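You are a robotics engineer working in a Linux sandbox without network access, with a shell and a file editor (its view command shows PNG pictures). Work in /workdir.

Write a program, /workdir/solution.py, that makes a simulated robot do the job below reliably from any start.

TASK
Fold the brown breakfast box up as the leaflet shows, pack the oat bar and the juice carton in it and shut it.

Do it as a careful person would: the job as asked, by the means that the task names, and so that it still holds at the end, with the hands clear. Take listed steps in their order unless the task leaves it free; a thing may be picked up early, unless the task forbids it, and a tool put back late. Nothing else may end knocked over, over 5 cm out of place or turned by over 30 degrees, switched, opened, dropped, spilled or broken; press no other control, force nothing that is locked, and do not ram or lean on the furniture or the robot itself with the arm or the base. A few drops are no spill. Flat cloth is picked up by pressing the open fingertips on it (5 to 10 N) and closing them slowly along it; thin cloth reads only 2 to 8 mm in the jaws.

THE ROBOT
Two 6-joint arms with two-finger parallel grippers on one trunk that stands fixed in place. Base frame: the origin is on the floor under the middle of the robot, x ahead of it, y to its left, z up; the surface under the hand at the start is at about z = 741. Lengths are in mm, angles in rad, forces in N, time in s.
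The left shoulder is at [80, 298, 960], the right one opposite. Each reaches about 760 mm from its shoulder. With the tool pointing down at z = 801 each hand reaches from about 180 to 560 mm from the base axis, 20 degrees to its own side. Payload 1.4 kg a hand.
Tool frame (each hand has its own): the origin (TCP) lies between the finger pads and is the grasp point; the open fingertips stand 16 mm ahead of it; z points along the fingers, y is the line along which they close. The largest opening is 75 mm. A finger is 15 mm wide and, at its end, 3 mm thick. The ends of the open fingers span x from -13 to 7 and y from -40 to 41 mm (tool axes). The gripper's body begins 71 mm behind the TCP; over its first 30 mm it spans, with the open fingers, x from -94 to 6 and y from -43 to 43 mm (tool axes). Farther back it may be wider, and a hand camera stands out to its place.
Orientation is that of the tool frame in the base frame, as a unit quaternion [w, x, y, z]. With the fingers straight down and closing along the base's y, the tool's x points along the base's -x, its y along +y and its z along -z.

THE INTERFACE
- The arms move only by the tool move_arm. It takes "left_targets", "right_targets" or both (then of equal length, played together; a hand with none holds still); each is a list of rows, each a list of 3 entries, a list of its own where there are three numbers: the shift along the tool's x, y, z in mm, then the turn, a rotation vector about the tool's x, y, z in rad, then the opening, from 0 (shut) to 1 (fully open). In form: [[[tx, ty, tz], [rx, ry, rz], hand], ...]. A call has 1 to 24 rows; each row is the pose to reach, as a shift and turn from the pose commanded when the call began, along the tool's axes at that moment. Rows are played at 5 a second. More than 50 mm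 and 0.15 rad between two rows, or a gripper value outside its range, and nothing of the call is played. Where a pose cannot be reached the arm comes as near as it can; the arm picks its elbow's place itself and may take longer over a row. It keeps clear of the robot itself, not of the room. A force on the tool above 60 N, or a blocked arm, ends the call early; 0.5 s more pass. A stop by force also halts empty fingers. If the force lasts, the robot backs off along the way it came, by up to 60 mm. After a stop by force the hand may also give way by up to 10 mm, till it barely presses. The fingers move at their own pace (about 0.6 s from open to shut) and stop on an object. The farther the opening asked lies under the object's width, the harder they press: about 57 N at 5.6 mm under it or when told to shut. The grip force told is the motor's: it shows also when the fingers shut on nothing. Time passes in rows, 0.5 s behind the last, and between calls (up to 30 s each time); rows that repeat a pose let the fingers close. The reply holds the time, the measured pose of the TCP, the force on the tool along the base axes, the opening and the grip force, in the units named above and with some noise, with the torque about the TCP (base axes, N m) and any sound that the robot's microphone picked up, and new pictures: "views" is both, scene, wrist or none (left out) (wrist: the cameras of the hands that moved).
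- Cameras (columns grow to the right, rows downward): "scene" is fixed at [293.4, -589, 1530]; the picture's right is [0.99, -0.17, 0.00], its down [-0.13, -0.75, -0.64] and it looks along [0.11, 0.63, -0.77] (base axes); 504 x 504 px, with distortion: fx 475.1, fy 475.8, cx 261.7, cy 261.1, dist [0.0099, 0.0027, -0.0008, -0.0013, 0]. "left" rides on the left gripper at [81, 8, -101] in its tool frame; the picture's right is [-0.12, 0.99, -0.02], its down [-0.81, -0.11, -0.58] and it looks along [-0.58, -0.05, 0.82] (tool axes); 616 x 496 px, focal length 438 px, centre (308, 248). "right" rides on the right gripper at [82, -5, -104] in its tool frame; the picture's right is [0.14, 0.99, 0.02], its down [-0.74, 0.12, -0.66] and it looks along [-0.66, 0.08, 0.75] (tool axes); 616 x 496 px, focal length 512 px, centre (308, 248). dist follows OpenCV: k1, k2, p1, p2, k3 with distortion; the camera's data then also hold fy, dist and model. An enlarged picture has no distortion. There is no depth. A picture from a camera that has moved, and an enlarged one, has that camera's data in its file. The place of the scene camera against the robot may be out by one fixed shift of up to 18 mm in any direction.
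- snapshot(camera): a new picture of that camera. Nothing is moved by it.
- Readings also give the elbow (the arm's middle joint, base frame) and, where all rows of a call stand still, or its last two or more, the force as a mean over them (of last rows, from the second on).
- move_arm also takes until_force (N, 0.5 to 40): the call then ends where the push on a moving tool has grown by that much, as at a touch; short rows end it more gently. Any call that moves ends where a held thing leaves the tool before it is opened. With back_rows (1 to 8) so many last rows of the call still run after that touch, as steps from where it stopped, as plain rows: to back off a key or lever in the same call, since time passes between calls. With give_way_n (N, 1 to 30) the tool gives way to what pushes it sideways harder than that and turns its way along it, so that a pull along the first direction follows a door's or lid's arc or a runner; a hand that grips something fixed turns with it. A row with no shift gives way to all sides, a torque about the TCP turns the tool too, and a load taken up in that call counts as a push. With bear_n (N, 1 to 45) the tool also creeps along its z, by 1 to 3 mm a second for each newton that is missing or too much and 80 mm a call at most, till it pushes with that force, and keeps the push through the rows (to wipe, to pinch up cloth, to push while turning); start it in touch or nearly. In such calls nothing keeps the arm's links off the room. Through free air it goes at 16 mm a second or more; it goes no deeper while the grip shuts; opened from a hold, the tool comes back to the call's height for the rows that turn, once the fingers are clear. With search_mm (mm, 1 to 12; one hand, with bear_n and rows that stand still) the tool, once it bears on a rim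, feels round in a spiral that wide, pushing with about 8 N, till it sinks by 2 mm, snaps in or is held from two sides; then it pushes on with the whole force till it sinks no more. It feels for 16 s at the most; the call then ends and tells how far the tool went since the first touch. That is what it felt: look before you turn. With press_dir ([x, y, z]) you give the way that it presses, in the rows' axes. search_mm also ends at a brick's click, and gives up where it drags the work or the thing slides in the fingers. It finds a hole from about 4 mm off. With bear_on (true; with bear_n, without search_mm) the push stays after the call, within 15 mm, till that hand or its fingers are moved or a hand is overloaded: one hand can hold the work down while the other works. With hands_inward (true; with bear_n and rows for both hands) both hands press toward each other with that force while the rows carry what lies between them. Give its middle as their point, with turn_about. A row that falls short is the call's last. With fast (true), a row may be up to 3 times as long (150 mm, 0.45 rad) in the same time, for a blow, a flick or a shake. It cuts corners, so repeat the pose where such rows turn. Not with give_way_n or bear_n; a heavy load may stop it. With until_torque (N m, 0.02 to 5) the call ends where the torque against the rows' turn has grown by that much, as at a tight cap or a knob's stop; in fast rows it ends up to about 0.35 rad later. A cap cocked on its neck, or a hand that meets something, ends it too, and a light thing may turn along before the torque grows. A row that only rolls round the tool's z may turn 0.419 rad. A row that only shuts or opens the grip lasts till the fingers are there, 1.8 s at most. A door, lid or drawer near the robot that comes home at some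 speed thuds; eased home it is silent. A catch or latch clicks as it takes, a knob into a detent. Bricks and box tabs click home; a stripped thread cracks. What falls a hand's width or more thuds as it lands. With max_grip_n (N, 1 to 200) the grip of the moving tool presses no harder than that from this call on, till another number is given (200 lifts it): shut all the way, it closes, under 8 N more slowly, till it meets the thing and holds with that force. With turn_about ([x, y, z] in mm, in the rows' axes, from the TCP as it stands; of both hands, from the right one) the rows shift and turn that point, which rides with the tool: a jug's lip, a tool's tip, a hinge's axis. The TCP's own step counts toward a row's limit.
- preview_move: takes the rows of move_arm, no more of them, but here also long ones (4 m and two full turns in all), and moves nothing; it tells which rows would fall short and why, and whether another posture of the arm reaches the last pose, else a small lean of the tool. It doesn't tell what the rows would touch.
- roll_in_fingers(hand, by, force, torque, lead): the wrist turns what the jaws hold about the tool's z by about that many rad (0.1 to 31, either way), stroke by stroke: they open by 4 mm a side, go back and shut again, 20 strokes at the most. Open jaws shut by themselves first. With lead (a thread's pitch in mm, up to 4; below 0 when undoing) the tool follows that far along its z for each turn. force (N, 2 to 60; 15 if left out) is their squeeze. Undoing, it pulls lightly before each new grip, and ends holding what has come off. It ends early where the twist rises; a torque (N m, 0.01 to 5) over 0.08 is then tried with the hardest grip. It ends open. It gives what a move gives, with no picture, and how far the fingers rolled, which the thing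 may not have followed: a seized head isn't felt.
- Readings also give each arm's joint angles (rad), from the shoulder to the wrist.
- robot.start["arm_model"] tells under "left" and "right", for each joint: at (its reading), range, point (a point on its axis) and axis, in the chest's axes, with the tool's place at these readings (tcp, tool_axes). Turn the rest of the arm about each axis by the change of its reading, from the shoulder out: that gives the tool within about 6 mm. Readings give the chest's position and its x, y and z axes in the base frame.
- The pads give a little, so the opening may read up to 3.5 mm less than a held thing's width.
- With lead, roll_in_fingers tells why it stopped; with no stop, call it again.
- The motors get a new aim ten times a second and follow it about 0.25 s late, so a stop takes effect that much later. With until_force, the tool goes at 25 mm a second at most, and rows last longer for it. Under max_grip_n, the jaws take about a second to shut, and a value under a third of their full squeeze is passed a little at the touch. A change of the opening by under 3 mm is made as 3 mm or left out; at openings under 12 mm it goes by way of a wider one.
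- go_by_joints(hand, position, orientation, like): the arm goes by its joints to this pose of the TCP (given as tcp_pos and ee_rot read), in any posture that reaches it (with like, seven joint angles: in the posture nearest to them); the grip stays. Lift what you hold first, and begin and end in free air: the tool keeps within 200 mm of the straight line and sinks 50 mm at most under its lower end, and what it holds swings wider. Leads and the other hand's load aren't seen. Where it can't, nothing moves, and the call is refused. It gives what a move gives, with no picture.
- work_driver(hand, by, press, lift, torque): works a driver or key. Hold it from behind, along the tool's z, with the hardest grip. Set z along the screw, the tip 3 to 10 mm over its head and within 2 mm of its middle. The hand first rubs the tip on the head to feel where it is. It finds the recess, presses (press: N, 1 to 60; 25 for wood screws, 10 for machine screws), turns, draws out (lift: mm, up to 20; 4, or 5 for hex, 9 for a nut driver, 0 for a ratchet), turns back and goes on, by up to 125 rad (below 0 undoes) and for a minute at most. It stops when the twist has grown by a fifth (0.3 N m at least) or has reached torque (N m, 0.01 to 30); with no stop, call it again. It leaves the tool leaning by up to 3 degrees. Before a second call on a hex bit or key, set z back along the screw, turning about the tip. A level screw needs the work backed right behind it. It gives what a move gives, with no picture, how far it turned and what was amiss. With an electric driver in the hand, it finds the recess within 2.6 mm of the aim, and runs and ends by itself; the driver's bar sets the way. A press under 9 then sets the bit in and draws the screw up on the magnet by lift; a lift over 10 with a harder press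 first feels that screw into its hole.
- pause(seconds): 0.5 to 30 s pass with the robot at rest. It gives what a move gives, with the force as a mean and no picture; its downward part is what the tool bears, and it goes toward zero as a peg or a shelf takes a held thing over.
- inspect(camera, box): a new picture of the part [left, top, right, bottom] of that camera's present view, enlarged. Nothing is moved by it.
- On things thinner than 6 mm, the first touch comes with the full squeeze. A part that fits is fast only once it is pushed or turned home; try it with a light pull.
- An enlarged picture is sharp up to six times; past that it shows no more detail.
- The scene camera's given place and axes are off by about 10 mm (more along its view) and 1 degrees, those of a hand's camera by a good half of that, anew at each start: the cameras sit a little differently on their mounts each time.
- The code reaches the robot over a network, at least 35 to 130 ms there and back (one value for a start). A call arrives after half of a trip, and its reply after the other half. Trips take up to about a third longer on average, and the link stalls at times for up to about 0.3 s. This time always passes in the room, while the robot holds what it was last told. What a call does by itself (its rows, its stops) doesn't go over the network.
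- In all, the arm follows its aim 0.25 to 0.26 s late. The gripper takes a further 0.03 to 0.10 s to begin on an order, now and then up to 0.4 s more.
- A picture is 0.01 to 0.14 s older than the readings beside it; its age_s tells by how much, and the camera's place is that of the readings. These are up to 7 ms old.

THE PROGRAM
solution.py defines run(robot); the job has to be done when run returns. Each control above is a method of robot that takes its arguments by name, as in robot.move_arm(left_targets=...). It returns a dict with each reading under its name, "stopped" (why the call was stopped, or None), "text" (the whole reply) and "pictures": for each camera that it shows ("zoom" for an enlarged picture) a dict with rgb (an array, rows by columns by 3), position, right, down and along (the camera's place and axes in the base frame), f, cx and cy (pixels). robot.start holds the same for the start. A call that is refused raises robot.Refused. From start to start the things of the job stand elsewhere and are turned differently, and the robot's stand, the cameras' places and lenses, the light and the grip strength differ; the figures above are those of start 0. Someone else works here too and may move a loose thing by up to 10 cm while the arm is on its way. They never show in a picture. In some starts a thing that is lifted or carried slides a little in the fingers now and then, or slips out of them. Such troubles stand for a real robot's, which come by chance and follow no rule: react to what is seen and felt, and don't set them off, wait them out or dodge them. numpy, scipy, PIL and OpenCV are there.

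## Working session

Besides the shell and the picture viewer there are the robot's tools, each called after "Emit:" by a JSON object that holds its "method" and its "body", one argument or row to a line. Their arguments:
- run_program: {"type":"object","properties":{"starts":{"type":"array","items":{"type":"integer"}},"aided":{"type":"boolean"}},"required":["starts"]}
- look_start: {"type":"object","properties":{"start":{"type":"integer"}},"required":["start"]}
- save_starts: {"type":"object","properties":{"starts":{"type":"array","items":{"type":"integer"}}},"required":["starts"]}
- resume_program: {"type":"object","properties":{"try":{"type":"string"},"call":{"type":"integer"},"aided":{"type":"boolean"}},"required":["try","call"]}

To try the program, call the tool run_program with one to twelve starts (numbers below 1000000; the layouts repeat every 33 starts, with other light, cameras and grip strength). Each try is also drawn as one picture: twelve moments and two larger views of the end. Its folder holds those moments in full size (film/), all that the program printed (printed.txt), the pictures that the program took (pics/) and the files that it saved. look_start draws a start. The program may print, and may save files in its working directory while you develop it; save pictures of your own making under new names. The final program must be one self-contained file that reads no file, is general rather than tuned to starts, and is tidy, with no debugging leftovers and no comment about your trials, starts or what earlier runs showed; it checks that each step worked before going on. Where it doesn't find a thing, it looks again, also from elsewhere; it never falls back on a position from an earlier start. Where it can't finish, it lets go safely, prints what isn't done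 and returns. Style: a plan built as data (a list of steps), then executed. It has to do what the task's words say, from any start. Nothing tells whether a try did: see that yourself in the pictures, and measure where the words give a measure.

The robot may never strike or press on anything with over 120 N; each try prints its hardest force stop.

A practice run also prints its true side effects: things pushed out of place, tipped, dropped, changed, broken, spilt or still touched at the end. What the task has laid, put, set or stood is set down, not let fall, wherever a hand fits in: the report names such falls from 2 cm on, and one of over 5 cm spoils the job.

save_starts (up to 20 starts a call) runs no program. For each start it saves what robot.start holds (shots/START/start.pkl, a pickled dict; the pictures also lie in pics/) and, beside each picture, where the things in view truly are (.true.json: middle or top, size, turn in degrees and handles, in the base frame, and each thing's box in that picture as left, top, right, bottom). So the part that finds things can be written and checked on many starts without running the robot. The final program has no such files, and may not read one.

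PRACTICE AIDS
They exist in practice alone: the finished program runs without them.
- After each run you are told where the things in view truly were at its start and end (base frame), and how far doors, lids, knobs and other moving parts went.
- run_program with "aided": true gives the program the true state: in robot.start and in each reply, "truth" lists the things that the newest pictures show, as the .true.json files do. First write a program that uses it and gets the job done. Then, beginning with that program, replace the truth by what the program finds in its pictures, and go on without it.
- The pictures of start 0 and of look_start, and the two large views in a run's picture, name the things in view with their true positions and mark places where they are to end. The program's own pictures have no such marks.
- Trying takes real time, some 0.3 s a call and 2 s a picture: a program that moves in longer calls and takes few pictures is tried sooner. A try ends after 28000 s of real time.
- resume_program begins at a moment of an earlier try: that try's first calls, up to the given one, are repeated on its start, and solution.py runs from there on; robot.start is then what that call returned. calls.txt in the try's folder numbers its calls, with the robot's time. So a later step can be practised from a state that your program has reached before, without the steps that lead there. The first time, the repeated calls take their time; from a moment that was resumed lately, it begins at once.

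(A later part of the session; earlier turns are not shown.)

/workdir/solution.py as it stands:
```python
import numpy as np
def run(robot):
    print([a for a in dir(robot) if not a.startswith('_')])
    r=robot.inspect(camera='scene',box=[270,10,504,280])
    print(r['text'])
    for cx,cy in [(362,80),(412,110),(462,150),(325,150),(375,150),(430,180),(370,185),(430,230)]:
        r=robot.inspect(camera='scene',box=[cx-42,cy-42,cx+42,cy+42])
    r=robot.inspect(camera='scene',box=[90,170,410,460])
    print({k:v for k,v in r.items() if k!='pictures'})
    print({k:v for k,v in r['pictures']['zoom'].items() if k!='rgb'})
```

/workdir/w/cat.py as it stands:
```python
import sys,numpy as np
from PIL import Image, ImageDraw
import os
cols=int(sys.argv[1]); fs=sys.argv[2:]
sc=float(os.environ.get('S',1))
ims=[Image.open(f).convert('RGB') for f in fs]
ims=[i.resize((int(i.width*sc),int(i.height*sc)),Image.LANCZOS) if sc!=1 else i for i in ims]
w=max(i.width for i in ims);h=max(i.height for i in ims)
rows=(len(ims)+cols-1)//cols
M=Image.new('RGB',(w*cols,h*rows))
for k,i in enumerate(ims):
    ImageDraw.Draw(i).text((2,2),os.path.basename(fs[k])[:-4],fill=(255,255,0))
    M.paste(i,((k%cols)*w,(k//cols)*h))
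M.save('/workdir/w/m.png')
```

View /workdir/w/m.png

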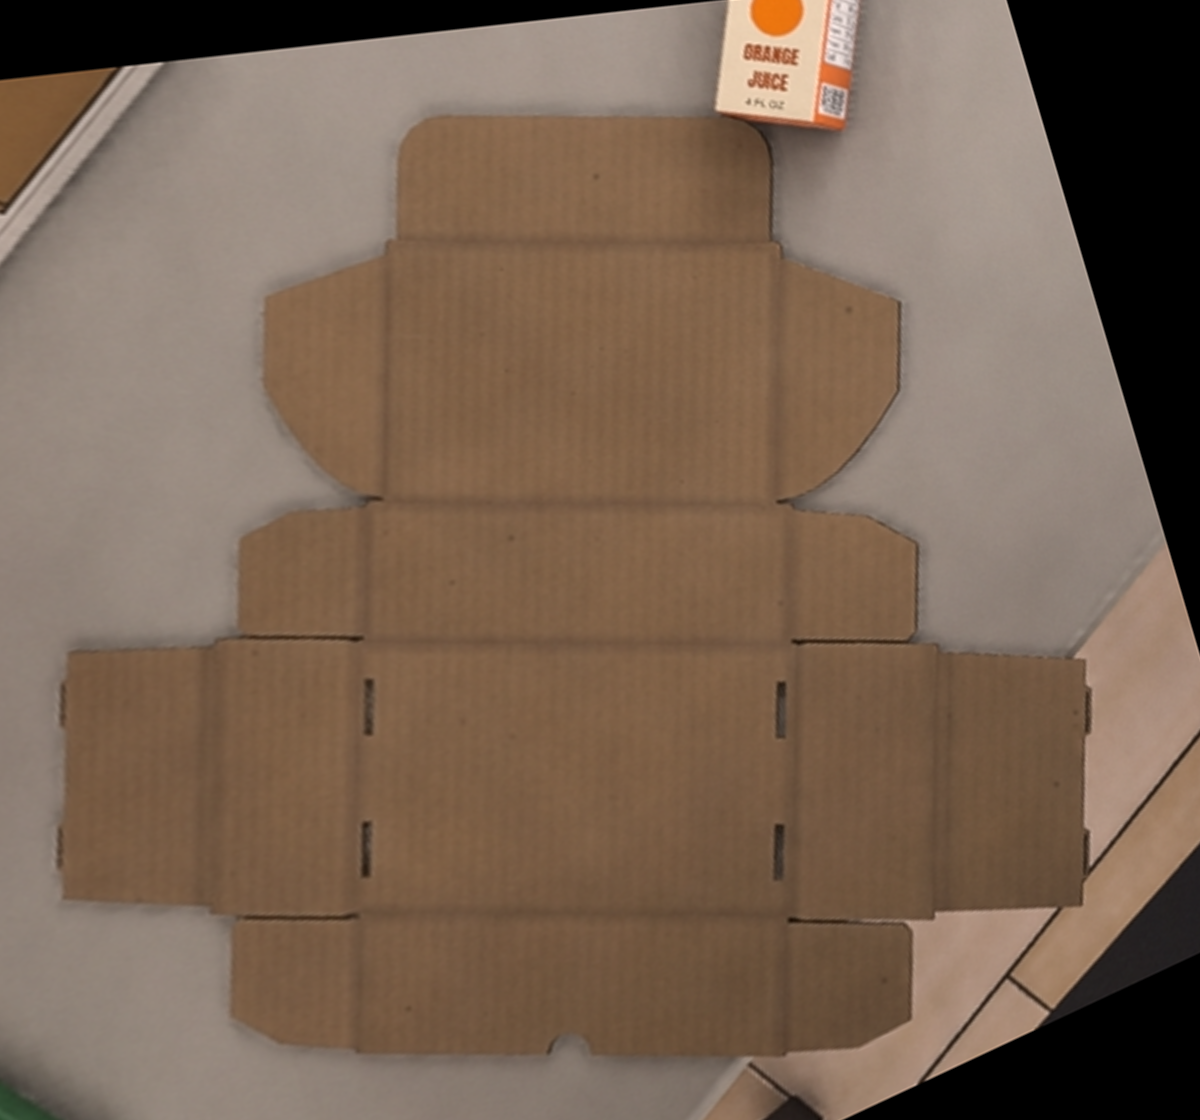

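```bash
cd /workdir; cat > w/base0.py <<'E'
import numpy as np, pickle, os, time
from scipy.spatial.transform import Rotation as Rot
np.set_printoptions(suppress=True,precision=1,linewidth=200)
def pose(p,R):
    T=np.eye(4);T[:3,:3]=R;T[:3,3]=p;return T
def rv(v): return Rot.from_rotvec(v).as_matrix()
def Rz(d): return rv([0,0,np.radians(d)])
def Ry(d): return rv([0,np.radians(d),0])
def Rx(d): return rv([np.radians(d),0,0])
def logR(R): return Rot.from_matrix(R).as_rotvec()
DOWN=np.diag([-1.,1,-1])
def read(r,h):
    q=r[h+'_ee_rot'];return pose(r[h+'_tcp_pos'],Rot.from_quat([*q[1:],q[0]]).as_matrix())
def mix(A,B,t):
    return pose(A[:3,3]*(1-t)+B[:3,3]*t,A[:3,:3]@rv(t*logR(A[:3,:3].T@B[:3,:3])))
class Bot:
    def __init__(s,robot):
        s.r=robot;s.last=robot.start;s.cmd={h:read(robot.start,h) for h in('left','right')};s.op={'left':1.,'right':1.};s.log=[]
    def go(s,left=None,right=None,step=40,rstep=.14,op=None,hold=0,**kw):
        g={h:T for h,T in(('left',left),('right',right)) if T is not None}
        n=max(1,*[int(np.ceil(max(np.linalg.norm(T[:3,3]-s.cmd[h][:3,3])/step,np.linalg.norm(logR(s.cmd[h][:3,:3].T@T[:3,:3]))/rstep))) for h,T in g.items()])
        P={h:[mix(s.cmd[h],T,min(1,(i+1)/n)) for i in range(n+hold)] for h,T in g.items()}
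        views=kw.pop('views',None)
        for k in range(0,n+hold,24):
            a={}
            for h in g:
                if op is not None:s.op[h]=op
                I=np.linalg.inv(s.cmd[h]);a[h+'_targets']=[[(I@T)[:3,3].tolist(),logR((I@T)[:3,:3]).tolist(),s.op[h]] for T in P[h][k:k+24]]
                s.cmd[h]=P[h][k:k+24][-1]
            if views and k+24>=n+hold:a['views']=views
            s.last=r=s.r.move_arm(**a,**kw)
            if r['stopped']:print('STOP',r['stopped']);break
        for h in g:
            M=read(r,h);print(h,'cmd',s.cmd[h][:3,3],'err',M[:3,3]-s.cmd[h][:3,3],np.degrees(logR(M[:3,:3]@s.cmd[h][:3,:3].T)),'F',r[h+'_ft_force'],r[h+'_moment'],r[h+'_opening'],r[h+'_joint angles'])
        s.log.append((dict(s.cmd),r))
        return r
E
cat w/base0.py > solution.py; cat >> solution.py <<'E'
def zoom(robot,P,half):
    p=robot.start['pictures']['scene'];d=np.array(P)-p['position'];z=d@p['along']
    u=d@p['right']/z*p['f']+p['cx'];v=d@p['down']/z*p['f']+p['cy']
    u=np.clip(u,half,504-half);v=np.clip(v,half,504-half)
    return robot.inspect(camera='scene',box=[int(u-half),int(v-half),int(u+half),int(v+half)])
def run(robot):
    print(os.getcwd(),os.listdir('.'),os.path.exists('/workdir/w'))
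    b=Bot(robot)
    r=b.go(left=pose([250,500,1000],Rz(30)@DOWN),right=pose([150,-600,1000],Rz(-60)@DOWN))
    print(r['text'])
    Z=[]
    Z.append(zoom(robot,[490,50,735],130))
    for x in (330,470,620):
        for y in (-120,50,220): Z.append(zoom(robot,[x,y,735],55))
    for h,s in (('left',1),('right',-1)):
        for p,R in [([330,200,950],Ry(20)),([400,100,1000],Ry(30)),([450,50,900],Rz(-45)@Ry(20)),([400,50,900],Rz(-90)@Ry(0)),([400,150,830],Rz(-90)@Ry(-20)),([380,200,820],Rz(40)@Ry(0)),([560,150,850],Rz(-20)@Ry(0)),([420,200,800],Rz(0)@Rx(-40)),([300,100,850],Rz(-30)@Ry(15))]:
            p=[p[0],50+s*(p[1]-50),p[2]];M=np.diag([1,s,1])
            b.go(**{h:pose(p,M@R@M@DOWN)},views='wrist',hold=2)
        b.go(left=pose([250,500,1000],Rz(30)@DOWN),right=pose([150,-600,1000],Rz(-60)@DOWN))
    for R,op in [(Rz(-17)@Rx(-55),1),(Rz(-17)@Rx(-55)@Rz(-90),1),(Rz(-17)@Rx(-55)@Rz(-90),0),(Rz(-17)@Rx(-55)@Rz(-45),0),(Rz(-17)@Rx(-55),0),(Rz(-17)@Rx(-55)@Rz(45),0.4)]:
        T=pose([400,50,900],R@DOWN)
        b.go(left=T,op=op,hold=4,views='wrist');Z.append(zoom(robot,(T@[-10,0,-60,1])[:3],65))
    pickle.dump((robot.start,b.log,Z),open('log.pkl','wb'))
E
```

```text
(no output)
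```

Emit:
{"method": "run_program", "body": {
  "starts": [6],
  "aided": true
}}

```text
start 6: the program ran to its end; ended at 69 s after 43 calls; force stops 0; side effects: none; picture: runs/003_start6/film.png
truly, at the start (base frame, mm): brown breakfast box middle [405.0, 51.0, 734.0], turned -86.0 degrees; oat bar middle [398.0, 422.0, 742.0], turned -111.0 degrees; brown breakfast box inside top [409.0, 51.0, 735.0], turned -86.0 degrees; juice carton middle [639.0, -189.0, 748.0], turned -176.0 degrees; brown breakfast box left front ear middle [297.0, 179.0, 734.0], turned to -0.0 degrees (shut 90.0, open 0.0); brown breakfast box left outer wall middle [396.0, 194.0, 734.0], turned to 0.0 degrees (shut 90.0, open 0.0); brown breakfast box left wall top middle [393.0, 231.0, 734.0], turned to 0.0 degrees (shut 90.0, open 0.0); brown breakfast box left inner wall middle [391.0, 269.0, 734.0], turned to 0.0 degrees (shut 90.0, open 0.0); brown breakfast box front wall middle [304.0, 45.0, 734.0], turned to 0.0 degrees (shut 90.0, open 0.0); brown breakfast box left back ear middle [496.0, 192.0, 734.0], turned to 0.0 degrees (shut 90.0, open 0.0); brown breakfast box back wall middle [506.0, 57.0, 734.0], turned to -0.0 degrees (shut 90.0, open 0.0); brown breakfast box right inner wall middle [418.0, -167.0, 734.0], turned to 0.0 degrees (shut 90.0, open 0.0); brown breakfast box right front ear middle [314.0, -90.0, 734.0], turned to -0.0 degrees (shut 90.0, open 0.0); brown breakfast box right outer wall middle [414.0, -92.0, 734.0], turned to 0.0 degrees (shut 90.0, open 0.0); brown breakfast box right wall top middle [416.0, -130.0, 734.0], turned to 0.0 degrees (shut 90.0, open 0.0); brown breakfast box left lid wing middle [598.0, 186.0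, 734.0], turned to 0.0 degrees (shut 90.0, open 0.0)
truly, at the end (base frame, mm): brown breakfast box middle [404.0, 50.0, 734.0], turned -86.0 degrees; oat bar middle [398.0, 422.0, 742.0], turned -111.0 degrees; brown breakfast box inside top [408.0, 50.0, 736.0], turned -86.0 degrees; juice carton middle [639.0, -189.0, 748.0], turned -176.0 degrees; brown breakfast box left outer wall middle [394.0, 193.0, 734.0], turned to 0.0 degrees (shut 90.0, open 0.0); brown breakfast box left front ear middle [296.0, 178.0, 734.0], turned to 0.0 degrees (shut 90.0, open 0.0); brown breakfast box left wall top middle [392.0, 231.0, 734.0], turned to -0.0 degrees (shut 90.0, open 0.0); brown breakfast box left inner wall middle [389.0, 268.0, 734.0], turned to -0.0 degrees (shut 90.0, open 0.0); brown breakfast box front wall middle [304.0, 43.0, 734.0], turned to 0.0 degrees (shut 90.0, open 0.0); brown breakfast box left back ear middle [495.0, 192.0, 734.0], turned to 0.0 degrees (shut 90.0, open 0.0); brown breakfast box right front ear middle [314.0, -91.0, 734.0], turned to 0.0 degrees (shut 90.0, open 0.0); brown breakfast box back wall middle [505.0, 57.0, 734.0], turned to -0.0 degrees (shut 90.0, open 0.0); brown breakfast box right inner wall middle [419.0, -167.0, 734.0], turned to 0.0 degrees (shut 90.0, open 0.0); brown breakfast box right wall top middle [416.0, -130.0, 734.0], turned to 0.0 degrees (shut 90.0, open 0.0); brown breakfast box right outer wall middle [414.0, -93.0, 734.0], turned to 0.0 degrees (shut 90.0, open 0.0); brown breakfast box left lid wing middle [597.0, 187.0, 734.0], turned to 0.0 degrees (shut 90.0, open 0.0)
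truly, parts that move: brown breakfast box left front ear turns from 90 (shut) to 0 (open) degrees: -0 at the start, -0 to -0 on the way, 0 at the end; brown breakfast box left outer wall turns from 90 (shut) to 0 (open) degrees: 0 at the start, 0 to 0 on the way, 0 at the end; brown breakfast box left wall top turns from 90 (shut) to 0 (open) degrees: 0 at the start, 0 to 0 on the way, -0 at the end; brown breakfast box left inner wall turns from 90 (shut) to 0 (open) degrees: 0 at the start, 0 to 0 on the way, -0 at the end; brown breakfast box front wall turns from 90 (shut) to 0 (open) degrees: 0 at the start, 0 to 0 on the way, 0 at the end; brown breakfast box left back ear turns from 90 (shut) to 0 (open) degrees: 0 at the start, 0 to 0 on the way, 0 at the end; brown breakfast box back wall turns from 90 (shut) to 0 (open) degrees: -0 at the start, -0 to -0 on the way, -0 at the end; brown breakfast box right inner wall turns from 90 (shut) to 0 (open) degrees: 0 at the start, 0 to 0 on the way, 0 at the end
412, 1.506, 1.45, 0.466]
right cmd [450.  50. 900.] err [ -71.1 -153.2  -27.3] [ -1.3 -10.3  -6.5] F [-6.0, -4.6, -0.1] [0.02, 0.12, -0.05] 75.1 [0.618, 0.862, 0.0, 1.093, 1.41, 1.712, -0.014]
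right cmd [400.  50. 900.] err [ -65.5 -151.4  -51.8] [ -3.1 -10.2  -6. ] F [3.7, 2.3, -1.3] [-0.07, 0.03, -0.08] 75.1 [0.791, 0.417, 0.0, 1.88, 0.766, 1.74, -0.681]
right cmd [400. -50. 830.] err [ -60.6 -152.8  -46. ] [ -2.9 -10.2  -6.3] F [2.8, 0.4, -1.3] [-0.07, 0.08, -0.08] 75.1 [0.354, 0.23, 0.0, 2.452, 0.161, 1.372, -1.108]
right cmd [ 380. -100.  820.] err [ -55.1 -141.5  -40.6] [  0.1 -13.6  -3.9] F [-2.2, -0.1, 1.2] [0.05, -0.08, 0.06] 75.1 [0.113, 0.239, 0.0, 2.463, 0.208, 1.604, 0.876]
right cmd [560. -50. 850.] err [ -60.9 -160.9   -4.4] [  0.4 -13.2  -6.6] F [-4.9, -2.3, -0.5] [0.12, -0.09, 0.0] 75.1 [0.223, 0.724, 0.0, 1.363, 0.833, 1.628, -0.017]
right cmd [ 420. -100.  800.] err [ -48.3 -155.7  -29.8] [ -2.6 -11.2  -6.4] F [2.8, -4.6, 7.9] [-0.39, 0.19, -0.08] 74.8 [-0.183, 0.565, 0.0, 2.175, 0.258, 0.897, -0.091]
right cmd [300.   0. 850.] err [ -55.  -135.5  -63. ] [  0.6 -12.   -4.8] F [-3.5, -3.0, 1.0] [0.11, 0.0, 0.0] 75.1 [0.717, 0.436, 0.0, 2.149, 0.649, 1.634, 0.293]
left cmd [ 250.  500. 1000.] err [-85.2 109.5 -76. ] [  1.6 -10.5   1.9] F [-0.8, -5.6, -2.2] [0.06, 0.02, 0.07] 75.1 [-1.244, 0.274, 0.0, 1.719, 1.059, 1.408, -0.679]
right cmd [ 150. -600. 1000.] err [  48.8  361.4 -192. ] [-3.2  5.6 67.7] F [3.5, 1.6, -1.1] [0.03, 0.11, -0.03] 75.1 [0.414, 0.063, 0.0, 2.538, 0.627, 1.641, 0.281]
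left cmd [400.  50. 900.] err [-61.  119.5 -48.7] [  1.3 -11.4   0.9] F [-3.7, 0.3, 1.8] [0.1, 0.03, -0.06] 75.1 [0.042, 0.504, 0.0, 1.963, 0.792, 0.682, -0.387]
left cmd [400.  50. 900.] err [-55.8 120.7 -55.9] [ 1.8 -8.8  2.2] F [4.4, 0.4, -1.1] [0.1, 0.1, 0.01] 75.1 [0.091, 0.309, 0.0, 2.168, 0.738, 0.677, -1.845]
left cmd [400.  50. 900.] err [-56.  120.7 -56. ] [ 1.6 -8.9  2. ] F [2.4, 0.7, -0.8] [0.05, 0.04, 0.07] 0.0 [0.091, 0.311, 0.0, 2.168, 0.742, 0.677, -1.85]
left cmd [400.  50. 900.] err [-53.1 119.4 -47.8] [  1.  -12.8   0.8] F [-4.1, 0.0, 0.4] [0.06, -0.1, -0.06] 0.0 [0.087, 0.382, 0.0, 2.042, 0.757, 0.675, -1.107]
left cmd [400.  50. 900.] err [-54.4 116.2 -47.7] [  0.9 -13.3   0.3] F [-5.3, -2.1, 1.3] [0.04, -0.15, -0.05] 0.0 [0.051, 0.508, 0.0, 1.948, 0.777, 0.677, -0.393]
left cmd [400.  50. 900.] err [-50.2 114.1 -42.8] [  0.5 -13.5   0.3] F [-1.5, -0.2, 0.9] [0.0, -0.01, -0.04] 30.0 [-0.005, 0.581, 0.0, 1.934, 0.782, 0.679, 0.298]
```

```bash
cd /workdir; head -50 runs/003_start6/printed.txt; ls runs/003_start6;  python3 - <<'E'
import pickle
s,log,Z=pickle.load(open('/workdir/runs/003_start6/log.pkl','rb'))
for i,(c,r) in enumerate(log):
    print(i,[l for l in r['text'].split('\n') if not l.startswith(('left_','right_','chest'))])
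E
```

```text
/workdir/runs/003_start6 ['.link', 'solution.py', 'printed.txt', 'pics'] True
left cmd [ 250.  500. 1000.] err [-4.2 -2.9  0.9] [0.9 0.7 1.1] F [-3.3, -4.3, -3.4] [0.06, 0.02, 0.04] 75.1 [-0.768, 0.159, 0.0, 1.571, 1.41, 1.59, -0.225]
right cmd [ 150. -600. 1000.] err [-1.8 -2.6  0.7] [-1.9  0.7  0.9] F [-1.3, 5.4, -2.9] [-0.13, 0.07, 0.06] 75.1 [-1.246, 0.312, 0.0, 1.377, 1.426, 1.592, -0.215]
time_s: 2.5
left_tcp_pos: [245.8, 497.1, 1000.9]
left_ee_rot: [-0.004, -0.268, 0.963, 0.009]
left_ft_force: [-3.3, -4.3, -3.4]
left_moment: [0.06, 0.02, 0.04]
left_opening: 75.1
left_grip_force: 0.1
left_joint angles: [-0.768, 0.159, 0.0, 1.571, 1.41, 1.59, -0.225]
left_elbow: [103.9, 342.9, 1221.1]
right_tcp_pos: [148.2, -602.6, 1000.7]
right_ee_rot: [0.003, 0.493, 0.87, -0.017]
right_ft_force: [-1.3, 5.4, -2.9]
right_moment: [-0.13, 0.07, 0.06]
right_opening: 75.1
right_grip_force: 0.0
right_joint angles: [-1.246, 0.312, 0.0, 1.377, 1.426, 1.592, -0.215]
right_elbow: [92.1, -396.0, 1210.9]
left joints allow a turn about the tool's z of: [1.92, -2.443]
right joints allow a turn about the tool's z of: [2.269, -1.92]
chest position: [-0.1, -0.0, 959.9]
chest axes: [[1.0, 0.0, 0.0], [0.0, 1.0, 0.0], [0.0, 0.0, 1.0]]
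left cmd [330. 200. 950.] err [ 0.9 18.  -2.8] [ 0.4 -3.7  0.2] F [-6.5, 0.6, -2.1] [-0.01, -0.19, -0.1] 75.1 [0.225, 0.468, 0.0, 1.463, 1.491, 1.513, 0.222]
left cmd [ 400.  100. 1000.] err [-68.7 117.1 -52.5] [  0.5 -13.9   0.5] F [-6.2, 1.4, -2.8] [0.01, -0.2, -0.06] 75.1 [0.227, 0.468, 0.0, 1.461, 1.489, 1.513, 0.229]
left cmd [450.  50. 900.] err [-60.3 118.8 -30.2] [ -0.2 -10.8   3. ] F [-4.0, 3.0, 0.5] [-0.05, 0.08, 0.08] 75.1 [0.483, 0.716, 0.0, 1.353, 1.25, 1.74, -0.211]
left cmd [400.  50. 900.] err [-53.4 122.4 -53.4] [  2.2 -10.5   2.9] F [4.5, -1.7, -0.8] [0.08, 0.0, 0.05] 75.1 [0.604, 0.271, 0.0, 2.093, 0.653, 1.709, -0.925]
left cmd [400. 150. 830.] err [-38.2 119.1 -41. ] [  1.5 -11.5   2.9] F [0.2, -0.1, 3.2] [0.05, 0.08, 0.07] 75.1 [0.079, 0.234, 0.0, 2.416, 0.25, 1.271, -1.442]
left cmd [380. 200. 820.] err [-40.4 111.9 -46.6] [ -0.2 -12.4   0. ] F [-3.6, -1.7, 1.7] [-0.05, -0.08, -0.05] 75.1 [-0.147, 0.325, 0.0, 2.37, 0.234, 1.536, 0.553]
left cmd [560. 150. 850.] err [-47.9 120.4  -7.9] [ -0.9 -12.7   3.1] F [-7.2, 1.0, -0.8] [-0.14, -0.06, 0.06] 75.1 [0.089, 0.747, 0.0, 1.335, 0.838, 1.58, -0.208]
left cmd [420. 200. 800.] err [-26.6 122.5 -29.1] [  1.8 -12.9   2.1] F [1.4, 0.7, 6.1] [0.24, 0.06, 0.08] 74.8 [-0.353, 0.707, 0.0, 1.894, 0.578, 0.869, -0.412]
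left cmd [300. 100. 850.] err [-43.  109.6 -70.9] [ -1.  -11.    0.9] F [1.7, -0.9, -1.9] [-0.08, -0.03, -0.08] 75.1 [0.492, 0.375, 0.0, 2.299, 0.555, 1.651, -0.002]
left cmd [ 250.  500. 1000.] err [-84.2 116.7 -75.4] [  3.4 -10.6   1.8] F [-0.8, -5.2, -0.4] [0.09, 0.07, 0.08] 75.1 [-1.243, 0.271, 0.0, 1.719, 1.031, 1.415, -0.679]
right cmd [ 150. -600. 1000.] err [-1.3 -1.1  0.9] [-1.7  0.6  0.7] F [-2.4, 5.1, -3.0] [-0.1, 0.03, 0.08] 75.1 [-1.246, 0.312, 0.0, 1.377, 1.429, 1.588, -0.211]
right cmd [ 330. -100.  950.] err [-12.  -47.2   1.3] [-0.6 -4.1 -4.3] F [-5.4, -3.0, -2.1] [-0.01, -0.14, 0.13] 75.1 [0.403, 0.485, 0.0, 1.417, 1.492, 1.45, 0.464]
right cmd [ 400.    0. 1000.] err [ -84.  -147.6  -46.4] [ -1.2 -13.5  -4.3] F [-6.3, -2.2, -1.4] [-0.05, -0.12, 0.11] 75.1 [0.403, 0.485, 0.0, 1.412, 1.506, 1.45, 0.466]
right cmd [450.  50. 900.] err [ -71.1 -153.2  -27.3] [ -1.3 -10.3  -6.5] F [-6.0, -4.6, -0.1] [0.02, 0.12, -0.05] 75.1 [0.618, 0.862, 0.0, 1.093, 1.41, 1.712, -0.014]
right cmd [400.  50. 900.] err [ -65.5 -151.4  -51.8] [ -3.1 -10.2  -6. ] F [3.7, 2.3, -1.3] [-0.07, 0.03, -0.08] 75.1 [0.791, 0.417, 0.0, 1.88, 0.766, 1.74, -0.681]
right cmd [400. -50. 830.] err [ -60.6 -152.8  -46. ] [ -2.9 -10.2  -6.3] F [2.8, 0.4, -1.3] [-0.07, 0.08, -0.08] 75.1 [0.354, 0.23, 0.0, 2.452, 0.161, 1.372, -1.108]
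right cmd [ 380. -100.  820.] err [ -55.1 -141.5  -40.6] [  0.1 -13.6  -3.9] F [-2.2, -0.1, 1.2] [0.05, -0.08, 0.06] 75.1 [0.113, 0.239, 0.0, 2.463, 0.208, 1.604, 0.876]
right cmd [560. -50. 850.] err [ -60.9 -160.9   -4.4] [  0.4 -13.2  -6.6] F [-4.9, -2.3, -0.5] [0.12, -0.09, 0.0] 75.1 [0.223, 0.724, 0.0, 1.363, 0.833, 1.628, -0.017]
right cmd [ 420. -100.  800.] err [ -48.3 -155.7  -29.8] [ -2.6 -11.2  -6.4] F [2.8, -4.6, 7.9] [-0.39, 0.19, -0.08] 74.8 [-0.183, 0.565, 0.0, 2.175, 0.258, 0.897, -0.091]
right cmd [300.   0. 850.] err [ -55.  -135.5  -63. ] [  0.6 -12.   -4.8] F [-3.5, -3.0, 1.0] [0.11, 0.0, 0.0] 75.1 [0.717, 0.436, 0.0, 2.149, 0.649, 1.634, 0.293]
left cmd [ 250.  500. 1000.] err [-85.2 109.5 -76. ] [  1.6 -10.5   1.9] F [-0.8, -5.6, -2.2] [0.06, 0.02, 0.07] 75.1 [-1.244, 0.274, 0.0, 1.719, 1.059, 1.408, -0.679]
right cmd [ 150. -600. 1000.] err [  48.8  361.4 -192. ] [-3.2  5.6 67.7] F [3.5, 1.6, -1.1] [0.03, 0.11, -0.03] 75.1 [0.414, 0.063, 0.0, 2.538, 0.627, 1.641, 0.281]
left cmd [400.  50. 900.] err [-61.  119.5 -48.7] [  1.3 -11.4   0.9] F [-3.7, 0.3, 1.8] [0.1, 0.03, -0.06] 75.1 [0.042, 0.504, 0.0, 1.963, 0.792, 0.682, -0.387]
left cmd [400.  50. 900.] err [-55.8 120.7 -55.9] [ 1.8 -8.8  2.2] F [4.4, 0.4, -1.1] [0.1, 0.1, 0.01] 75.1 [0.091, 0.309, 0.0, 2.168, 0.738, 0.677, -1.845]
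left cmd [400.  50. 900.] err [-56.  120.7 -56. ] [ 1.6 -8.9  2. ] F [2.4, 0.7, -0.8] [0.05, 0.04, 0.07] 0.0 [0.091, 0.311, 0.0, 2.168, 0.742, 0.677, -1.85]
left cmd [400.  50. 900.] err [-53.1 119.4 -47.8] [  1.  -12.8   0.8] F [-4.1, 0.0, 0.4] [0.06, -0.1, -0.06] 0.0 [0.087, 0.382, 0.0, 2.042, 0.757, 0.675, -1.107]
calls.txt
film
film.png
log.pkl
pics
printed.txt
solution.py
0 ['time_s: 2.5', "left joints allow a turn about the tool's z of: [1.92, -2.443]", "right joints allow a turn about the tool's z of: [2.269, -1.92]"]
1 ['time_s: 5.6', 'left hand out of reach, approached as far as the arm can: row 8 (row 8: joint 4 at its end (1 is at the shoulder); short by 17.0 mm and 0.035 rad)', "left joints allow a turn about the tool's z of: [2.443, -1.745]"]
2 ['time_s: 6.4', 'left hand out of reach, approached as far as the arm can: row 1 (row 1: joint 4 at its end (1 is at the shoulder); short by 32.0 mm and 0.052 rad)', "left joints allow a turn about the tool's z of: [2.443, -1.745]"]
3 ['time_s: 8.6', "left joints allow a turn about the tool's z of: [1.745, -2.269]"]
4 ['time_s: 11.1', "left joints allow a turn about the tool's z of: [1.047, -3.142]"]
5 ['time_s: 12.8', "left joints allow a turn about the tool's z of: [0.524, -3.665]"]
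6 ['time_s: 17.2', "left joints allow a turn about the tool's z of: [2.793, -1.396]"]
7 ['time_s: 19.9', "left joints allow a turn about the tool's z of: [1.745, -2.269]"]
8 ['time_s: 22.1', "left joints allow a turn about the tool's z of: [1.571, -2.618]"]
9 ['time_s: 24.5', "left joints allow a turn about the tool's z of: [1.396, -2.094]"]
10 ['time_s: 27.3', "left joints allow a turn about the tool's z of: [1.396, -2.793]", "right joints allow a turn about the tool's z of: [2.269, -1.92]"]
11 ['time_s: 30.5', 'right hand out of reach, approached as far as the arm can: row 13 (row 13: joint 4 at its end (1 is at the shoulder); short by 10.0 mm and 0.017 rad)', "right joints allow a turn about the tool's z of: [1.571, -0.524]"]
12 ['time_s: 31.3', 'right hand out of reach, approached as far as the arm can: row 1 (row 1: joint 4 at its end (1 is at the shoulder); short by 31.0 mm and 0.035 rad)', "right joints allow a turn about the tool's z of: [1.571, -0.524]"]
13 ['time_s: 33.5', "right joints allow a turn about the tool's z of: [2.094, -2.094]"]
14 ['time_s: 36.0', "right joints allow a turn about the tool's z of: [2.793, -1.396]"]
15 ['time_s: 37.8', "right joints allow a turn about the tool's z of: [3.491, -0.873]"]
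16 ['time_s: 42.2', "right joints allow a turn about the tool's z of: [1.047, -3.142]"]
17 ['time_s: 45.0', "right joints allow a turn about the tool's z of: [2.094, -2.094]"]
18 ['time_s: 47.2', "right joints allow a turn about the tool's z of: [2.269, -1.92]"]
19 ['time_s: 49.6', "right joints allow a turn about the tool's z of: [1.745, -1.396]"]
20 ['time_s: 50.8', "right hand out of reach, approached as far as the arm can: row 3 (row 3: the arm would meet the robot's body; short by 7.0 mm and 0.017 rad)", "left joints allow a turn about the tool's z of: [1.396, -2.793]", "right joints allow a turn about the tool's z of: [0.698, 0.0]"]
21 ['time_s: 54.8', "left joints allow a turn about the tool's z of: [1.745, -2.618]"]
22 ['time_s: 58.7', "left joints allow a turn about the tool's z of: [0.175, -4.189]"]
23 ['time_s: 60.8', "left joints allow a turn about the tool's z of: [0.175, -4.189]"]
24 ['time_s: 63.5', "left joints allow a turn about the tool's z of: [0.873, -3.316]"]
25 ['time_s: 66.2', "left joints allow a turn about the tool's z of: [1.745, -2.618]"]
26 ['time_s: 68.9', "left joints allow a turn about the tool's z of: [2.443, -1.745]"]
```

```bash
cd /workdir; cat > w/kin0.py <<'E'
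import pickle,numpy as np
from scipy.spatial.transform import Rotation as Rot
np.set_printoptions(suppress=True,precision=3,linewidth=200)
for i in (0,3,7):
  m=pickle.load(open(f'shots/{i}/start.pkl','rb'))['arm_model']
  for h in ('left','right'):
    a=m[h];q0=np.array([0,0,0,np.pi/2,np.pi/2,np.pi/2,0])
    T=np.eye(4);out=[]
    for j in range(7):
        p=np.array(a['point'][j]);w=np.array(a['axis'][j])
        out.append(np.r_[(T@np.r_[p,1])[:3],T[:3,:3]@w])
        R=Rot.from_rotvec(w*(q0[j]-a['at'][j])).as_matrix();E=np.eye(4);E[:3,:3]=R;E[:3,3]=p-R@p;T=T@E
    if i==0:print(np.array(out))
    print(h,(T@np.r_[a['tcp'],1])[:3],(T[:3,:3]@np.array(a['tool_axes']).T).ravel(),out[3][:3],out[4][:3],out[5][:3],out[6][:3])
E
python3 w/kin0.py
```

```text
[[ 60.    300.    -40.9     0.      0.     -1.   ]
 [ 80.044 299.991   0.      0.      1.      0.   ]
 [ 80.044 299.991   0.      0.      0.      0.   ]
 [ 80.008 299.974 264.019   0.      1.      0.   ]
 [325.045 299.96  324.039   0.      1.      0.   ]
 [364.465 299.977 250.016   1.     -0.      0.   ]
 [325.028 299.972 214.729   0.      0.      1.   ]]
left [281.039 300.036  83.684] [-1.  0. -0. -0.  1. -0.  0.  0. -1.] [ 80.008 299.974 264.019] [325.045 299.96  324.039] [364.465 299.977 250.016] [325.028 299.972 214.729]
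[[  60.    -300.     -40.9      0.       0.       1.   ]
 [  79.961 -299.987    0.       0.       1.       0.   ]
 [  79.961 -299.987    0.       0.       0.       0.   ]
 [  79.946 -299.967  264.034    0.       1.      -0.   ]
 [ 324.924 -299.94   324.054    0.       1.      -0.   ]
 [ 364.48  -300.053  250.046   -1.       0.      -0.   ]
 [ 324.959 -299.955  214.748    0.      -0.      -1.   ]]
right [ 281.003 -300.011   83.698] [-1.  0.  0.  0.  1. -0. -0. -0. -1.] [  79.946 -299.967  264.034] [ 324.924 -299.94   324.054] [ 364.48  -300.053  250.046] [ 324.959 -299.955  214.748]
left [281.    300.059  83.701] [-1. -0. -0. -0.  1.  0.  0.  0. -1.] [ 79.986 299.957 263.956] [325.021 300.008 323.98 ] [364.488 300.074 249.955] [324.989 300.024 214.678]
right [ 280.965 -300.018   83.732] [-1.  0.  0. -0.  1.  0. -0. -0. -1.] [  79.983 -299.944  263.952] [ 325.027 -299.975  324.021] [ 364.481 -299.965  249.996] [ 324.942 -299.991  214.778]
left [281.058 300.045  83.76 ] [-1. -0.  0. -0.  1.  0. -0.  0. -1.] [ 79.976 299.988 264.018] [324.94  299.999 324.066] [364.456 299.982 250.086] [324.967 300.033 214.728]
right [ 281.036 -300.016   83.651] [-1. -0. -0. -0.  1.  0.  0.  0. -1.] [  79.992 -299.966  263.944] [ 325.091 -299.98   323.977] [ 364.579 -300.001  249.947] [ 325.051 -300.037  214.663]
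```

```bash
cd /workdir; cat >> w/base0.py <<'E'
SIDE={'left':1,'right':-1}
LO=np.array([-2.583,-1.536,.035,-1.536,.035,-2.059]);HI=np.array([3.019,2.059,3.054,1.536,3.107,2.059])
def frames(h,q):
    s=SIDE[h];T=np.eye(4);F=[]
    for p,w in (([60,300*s,960],[0,0,-s*q[0]]),([20,0,0],[0,q[1],0]),([0,0,264],[0,q[2]-np.pi/2,0]),([245,0,60],[0,q[3]-np.pi/2,0]),([0,0,-74],[s*(q[4]-np.pi/2),0,0]),([0,0,0],[0,0,s*q[5]])):
        T=T@pose(p,rv(w));F.append(T)
    F.append(T@pose([-44,0,-166.3],DOWN));return F
def fk(h,q): return frames(h,q)[-1]
def ik(h,T):
    s=SIDE[h];R=T[:3,:3]@DOWN;W=T[:3,3]-R@[-44,0,-166.3]-[60,300*s,960]
    a=np.arctan2(W[1],W[0]);M=rv([0,0,-a])@R
    tilt=-np.arcsin(M[1,2]);pitch=np.arctan2(M[0,2],M[2,2]);roll=np.arctan2(M[1,0],M[1,1])
    r=np.hypot(W[0],W[1])-20+74*np.sin(pitch);z=W[2]+74*np.cos(pitch)
    L1,L2=264,np.hypot(245,60);c=(r*r+z*z-L1*L1-L2*L2)/(2*L1*L2)
    if abs(c)>1:return None
    e=np.arccos(c);q1=np.arctan2(r,z)-np.arctan2(L2*np.sin(e),L1+L2*c);q2=e+np.arctan2(60,245)
    return np.array([-s*a,q1,q2,pitch+np.pi-q1-q2,np.pi/2+s*tilt,s*roll])
def margin(h,T):
    q=ik(h,T)
    return -9 if q is None else min((q-LO).min(),(HI-q).min())
def joints(r,h): return np.delete(r[h+'_joint angles'],2)
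E
python3 - <<'E'
exec(open('/workdir/w/base0.py').read())
np.set_printoptions(precision=3)
s,log,Z=pickle.load(open('/workdir/runs/003_start6/log.pkl','rb'))
for c,r in log[3:20:3]:
    for h in SIDE:
        T=read(r,h);print(fk(h,joints(r,h))[:3,3]-T[:3,3], ik(h,T)-joints(r,h))
for h,s in (('left',1),('right',-1)):
        for p,R in [([330,200,920],Ry(15)),([400,100,900],Ry(20)),([450,50,900],Rz(-45)@Ry(10)),([400,50,900],Rz(-90)@Ry(0)),([400,150,830],Rz(-90)@Ry(-20)),([380,200,820],Rz(40)@Ry(0)),([540,150,850],Rz(-20)@Ry(-10)),([420,200,820],Rz(0)@Rx(-40)),([300,100,850],Rz(-30)@Ry(15))]:
            p=[p[0],20+s*(p[1]-20),p[2]];M=np.diag([1,s,1])
            T=pose(p,M@R@M@DOWN);print(h,p,margin(h,T),ik(h,T))
E
python3 w/cat.py 3 $(ls runs/003_start6/pics/*zoom.png | head -10|tail -9)
```

```text
[ 0.24   0.049 -0.065] [ 0.001 -0.003  0.004 -0.003  0.001  0.   ]
[ 0.201 -0.335 -0.02 ] [ 0.    -0.002  0.003 -0.001  0.001  0.002]
[-0.23   0.269 -0.184] [ 0.    -0.001  0.001 -0.001 -0.001  0.002]
[ 0.101 -0.335 -0.02 ] [ 0.    -0.002  0.003 -0.001  0.001  0.003]
[-0.351  0.22  -0.104] [-0.    -0.001 -0.    -0.001 -0.001 -0.001]
[ 0.177 -0.29  -0.022] [ 0.    -0.002  0.003 -0.001  0.001  0.001]
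[-0.069  0.364  0.333] [ 0.001 -0.     0.002 -0.001  0.001  0.001]
[ 0.031 -0.126 -0.225] [ 0.    -0.001 -0.    -0.    -0.001 -0.   ]
[-0.069  0.364  0.333] [ 0.001 -0.     0.002 -0.001  0.001  0.001]
[ 0.126 -0.03   0.339] [ 0.002  0.001  0.    -0.001  0.002  0.001]
[-0.069  0.364  0.333] [ 0.001 -0.     0.002 -0.001  0.001  0.001]
[0.149 0.334 0.12 ] [-0.001  0.002 -0.003  0.005 -0.002 -0.004]
left [330, 200, 920] 0.1669253793375265 [0.274 0.478 1.547 1.369 1.501 0.265]
left [400, 100, 900] -0.2348284007361352 [0.428 1.094 0.597 1.771 1.428 0.405]
left [450, 50, 900] -9 None
left [400, 50, 900] 0.26468371244205313 [ 0.713  0.738  1.132  1.271  1.571 -0.858]
left [400, 150, 830] 0.8466920241311906 [ 0.377  0.453  1.867  0.689  1.247 -1.172]
left [380, 200, 820] 0.7551070246844402 [0.2   0.497 1.864 0.781 1.571 0.898]
left [540, 150, 850] 0.3437379358973809 [ 0.304  1.077  0.698  1.192  1.563 -0.044]
left [420, 200, 820] 0.7674774942224669 [-0.017  0.718  1.67   0.769  0.873 -0.022]
left [300, 100, 850] 0.3399449117969717 [0.658 0.666 1.539 1.196 1.536 0.13 ]
right [330, -160, 920] 0.15018149682181425 [0.375 0.525 1.475 1.386 1.476 0.363]
right [400, -60, 900] -9 None
right [450, -10, 900] -9 None
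right [400, -10, 900] 0.1513087137280844 [ 0.776  0.888  0.869  1.385  1.571 -0.794]
right [400, -110, 830] 0.8536520348528012 [ 0.474  0.501  1.794  0.682  1.262 -1.071]
right [380, -160, 820] 0.7355881957733905 [0.306 0.529 1.812 0.8   1.571 1.004]
right [540, -110, 850] 0.16595913660006212 [0.376 1.26  0.337 1.37  1.575 0.027]
right [420, -160, 820] 0.8404642725319706 [0.082 0.703 1.698 0.673 0.875 0.107]
right [300, -60, 850] 0.2725836055230959 [0.733 0.762 1.373 1.263 1.517 0.202]
```

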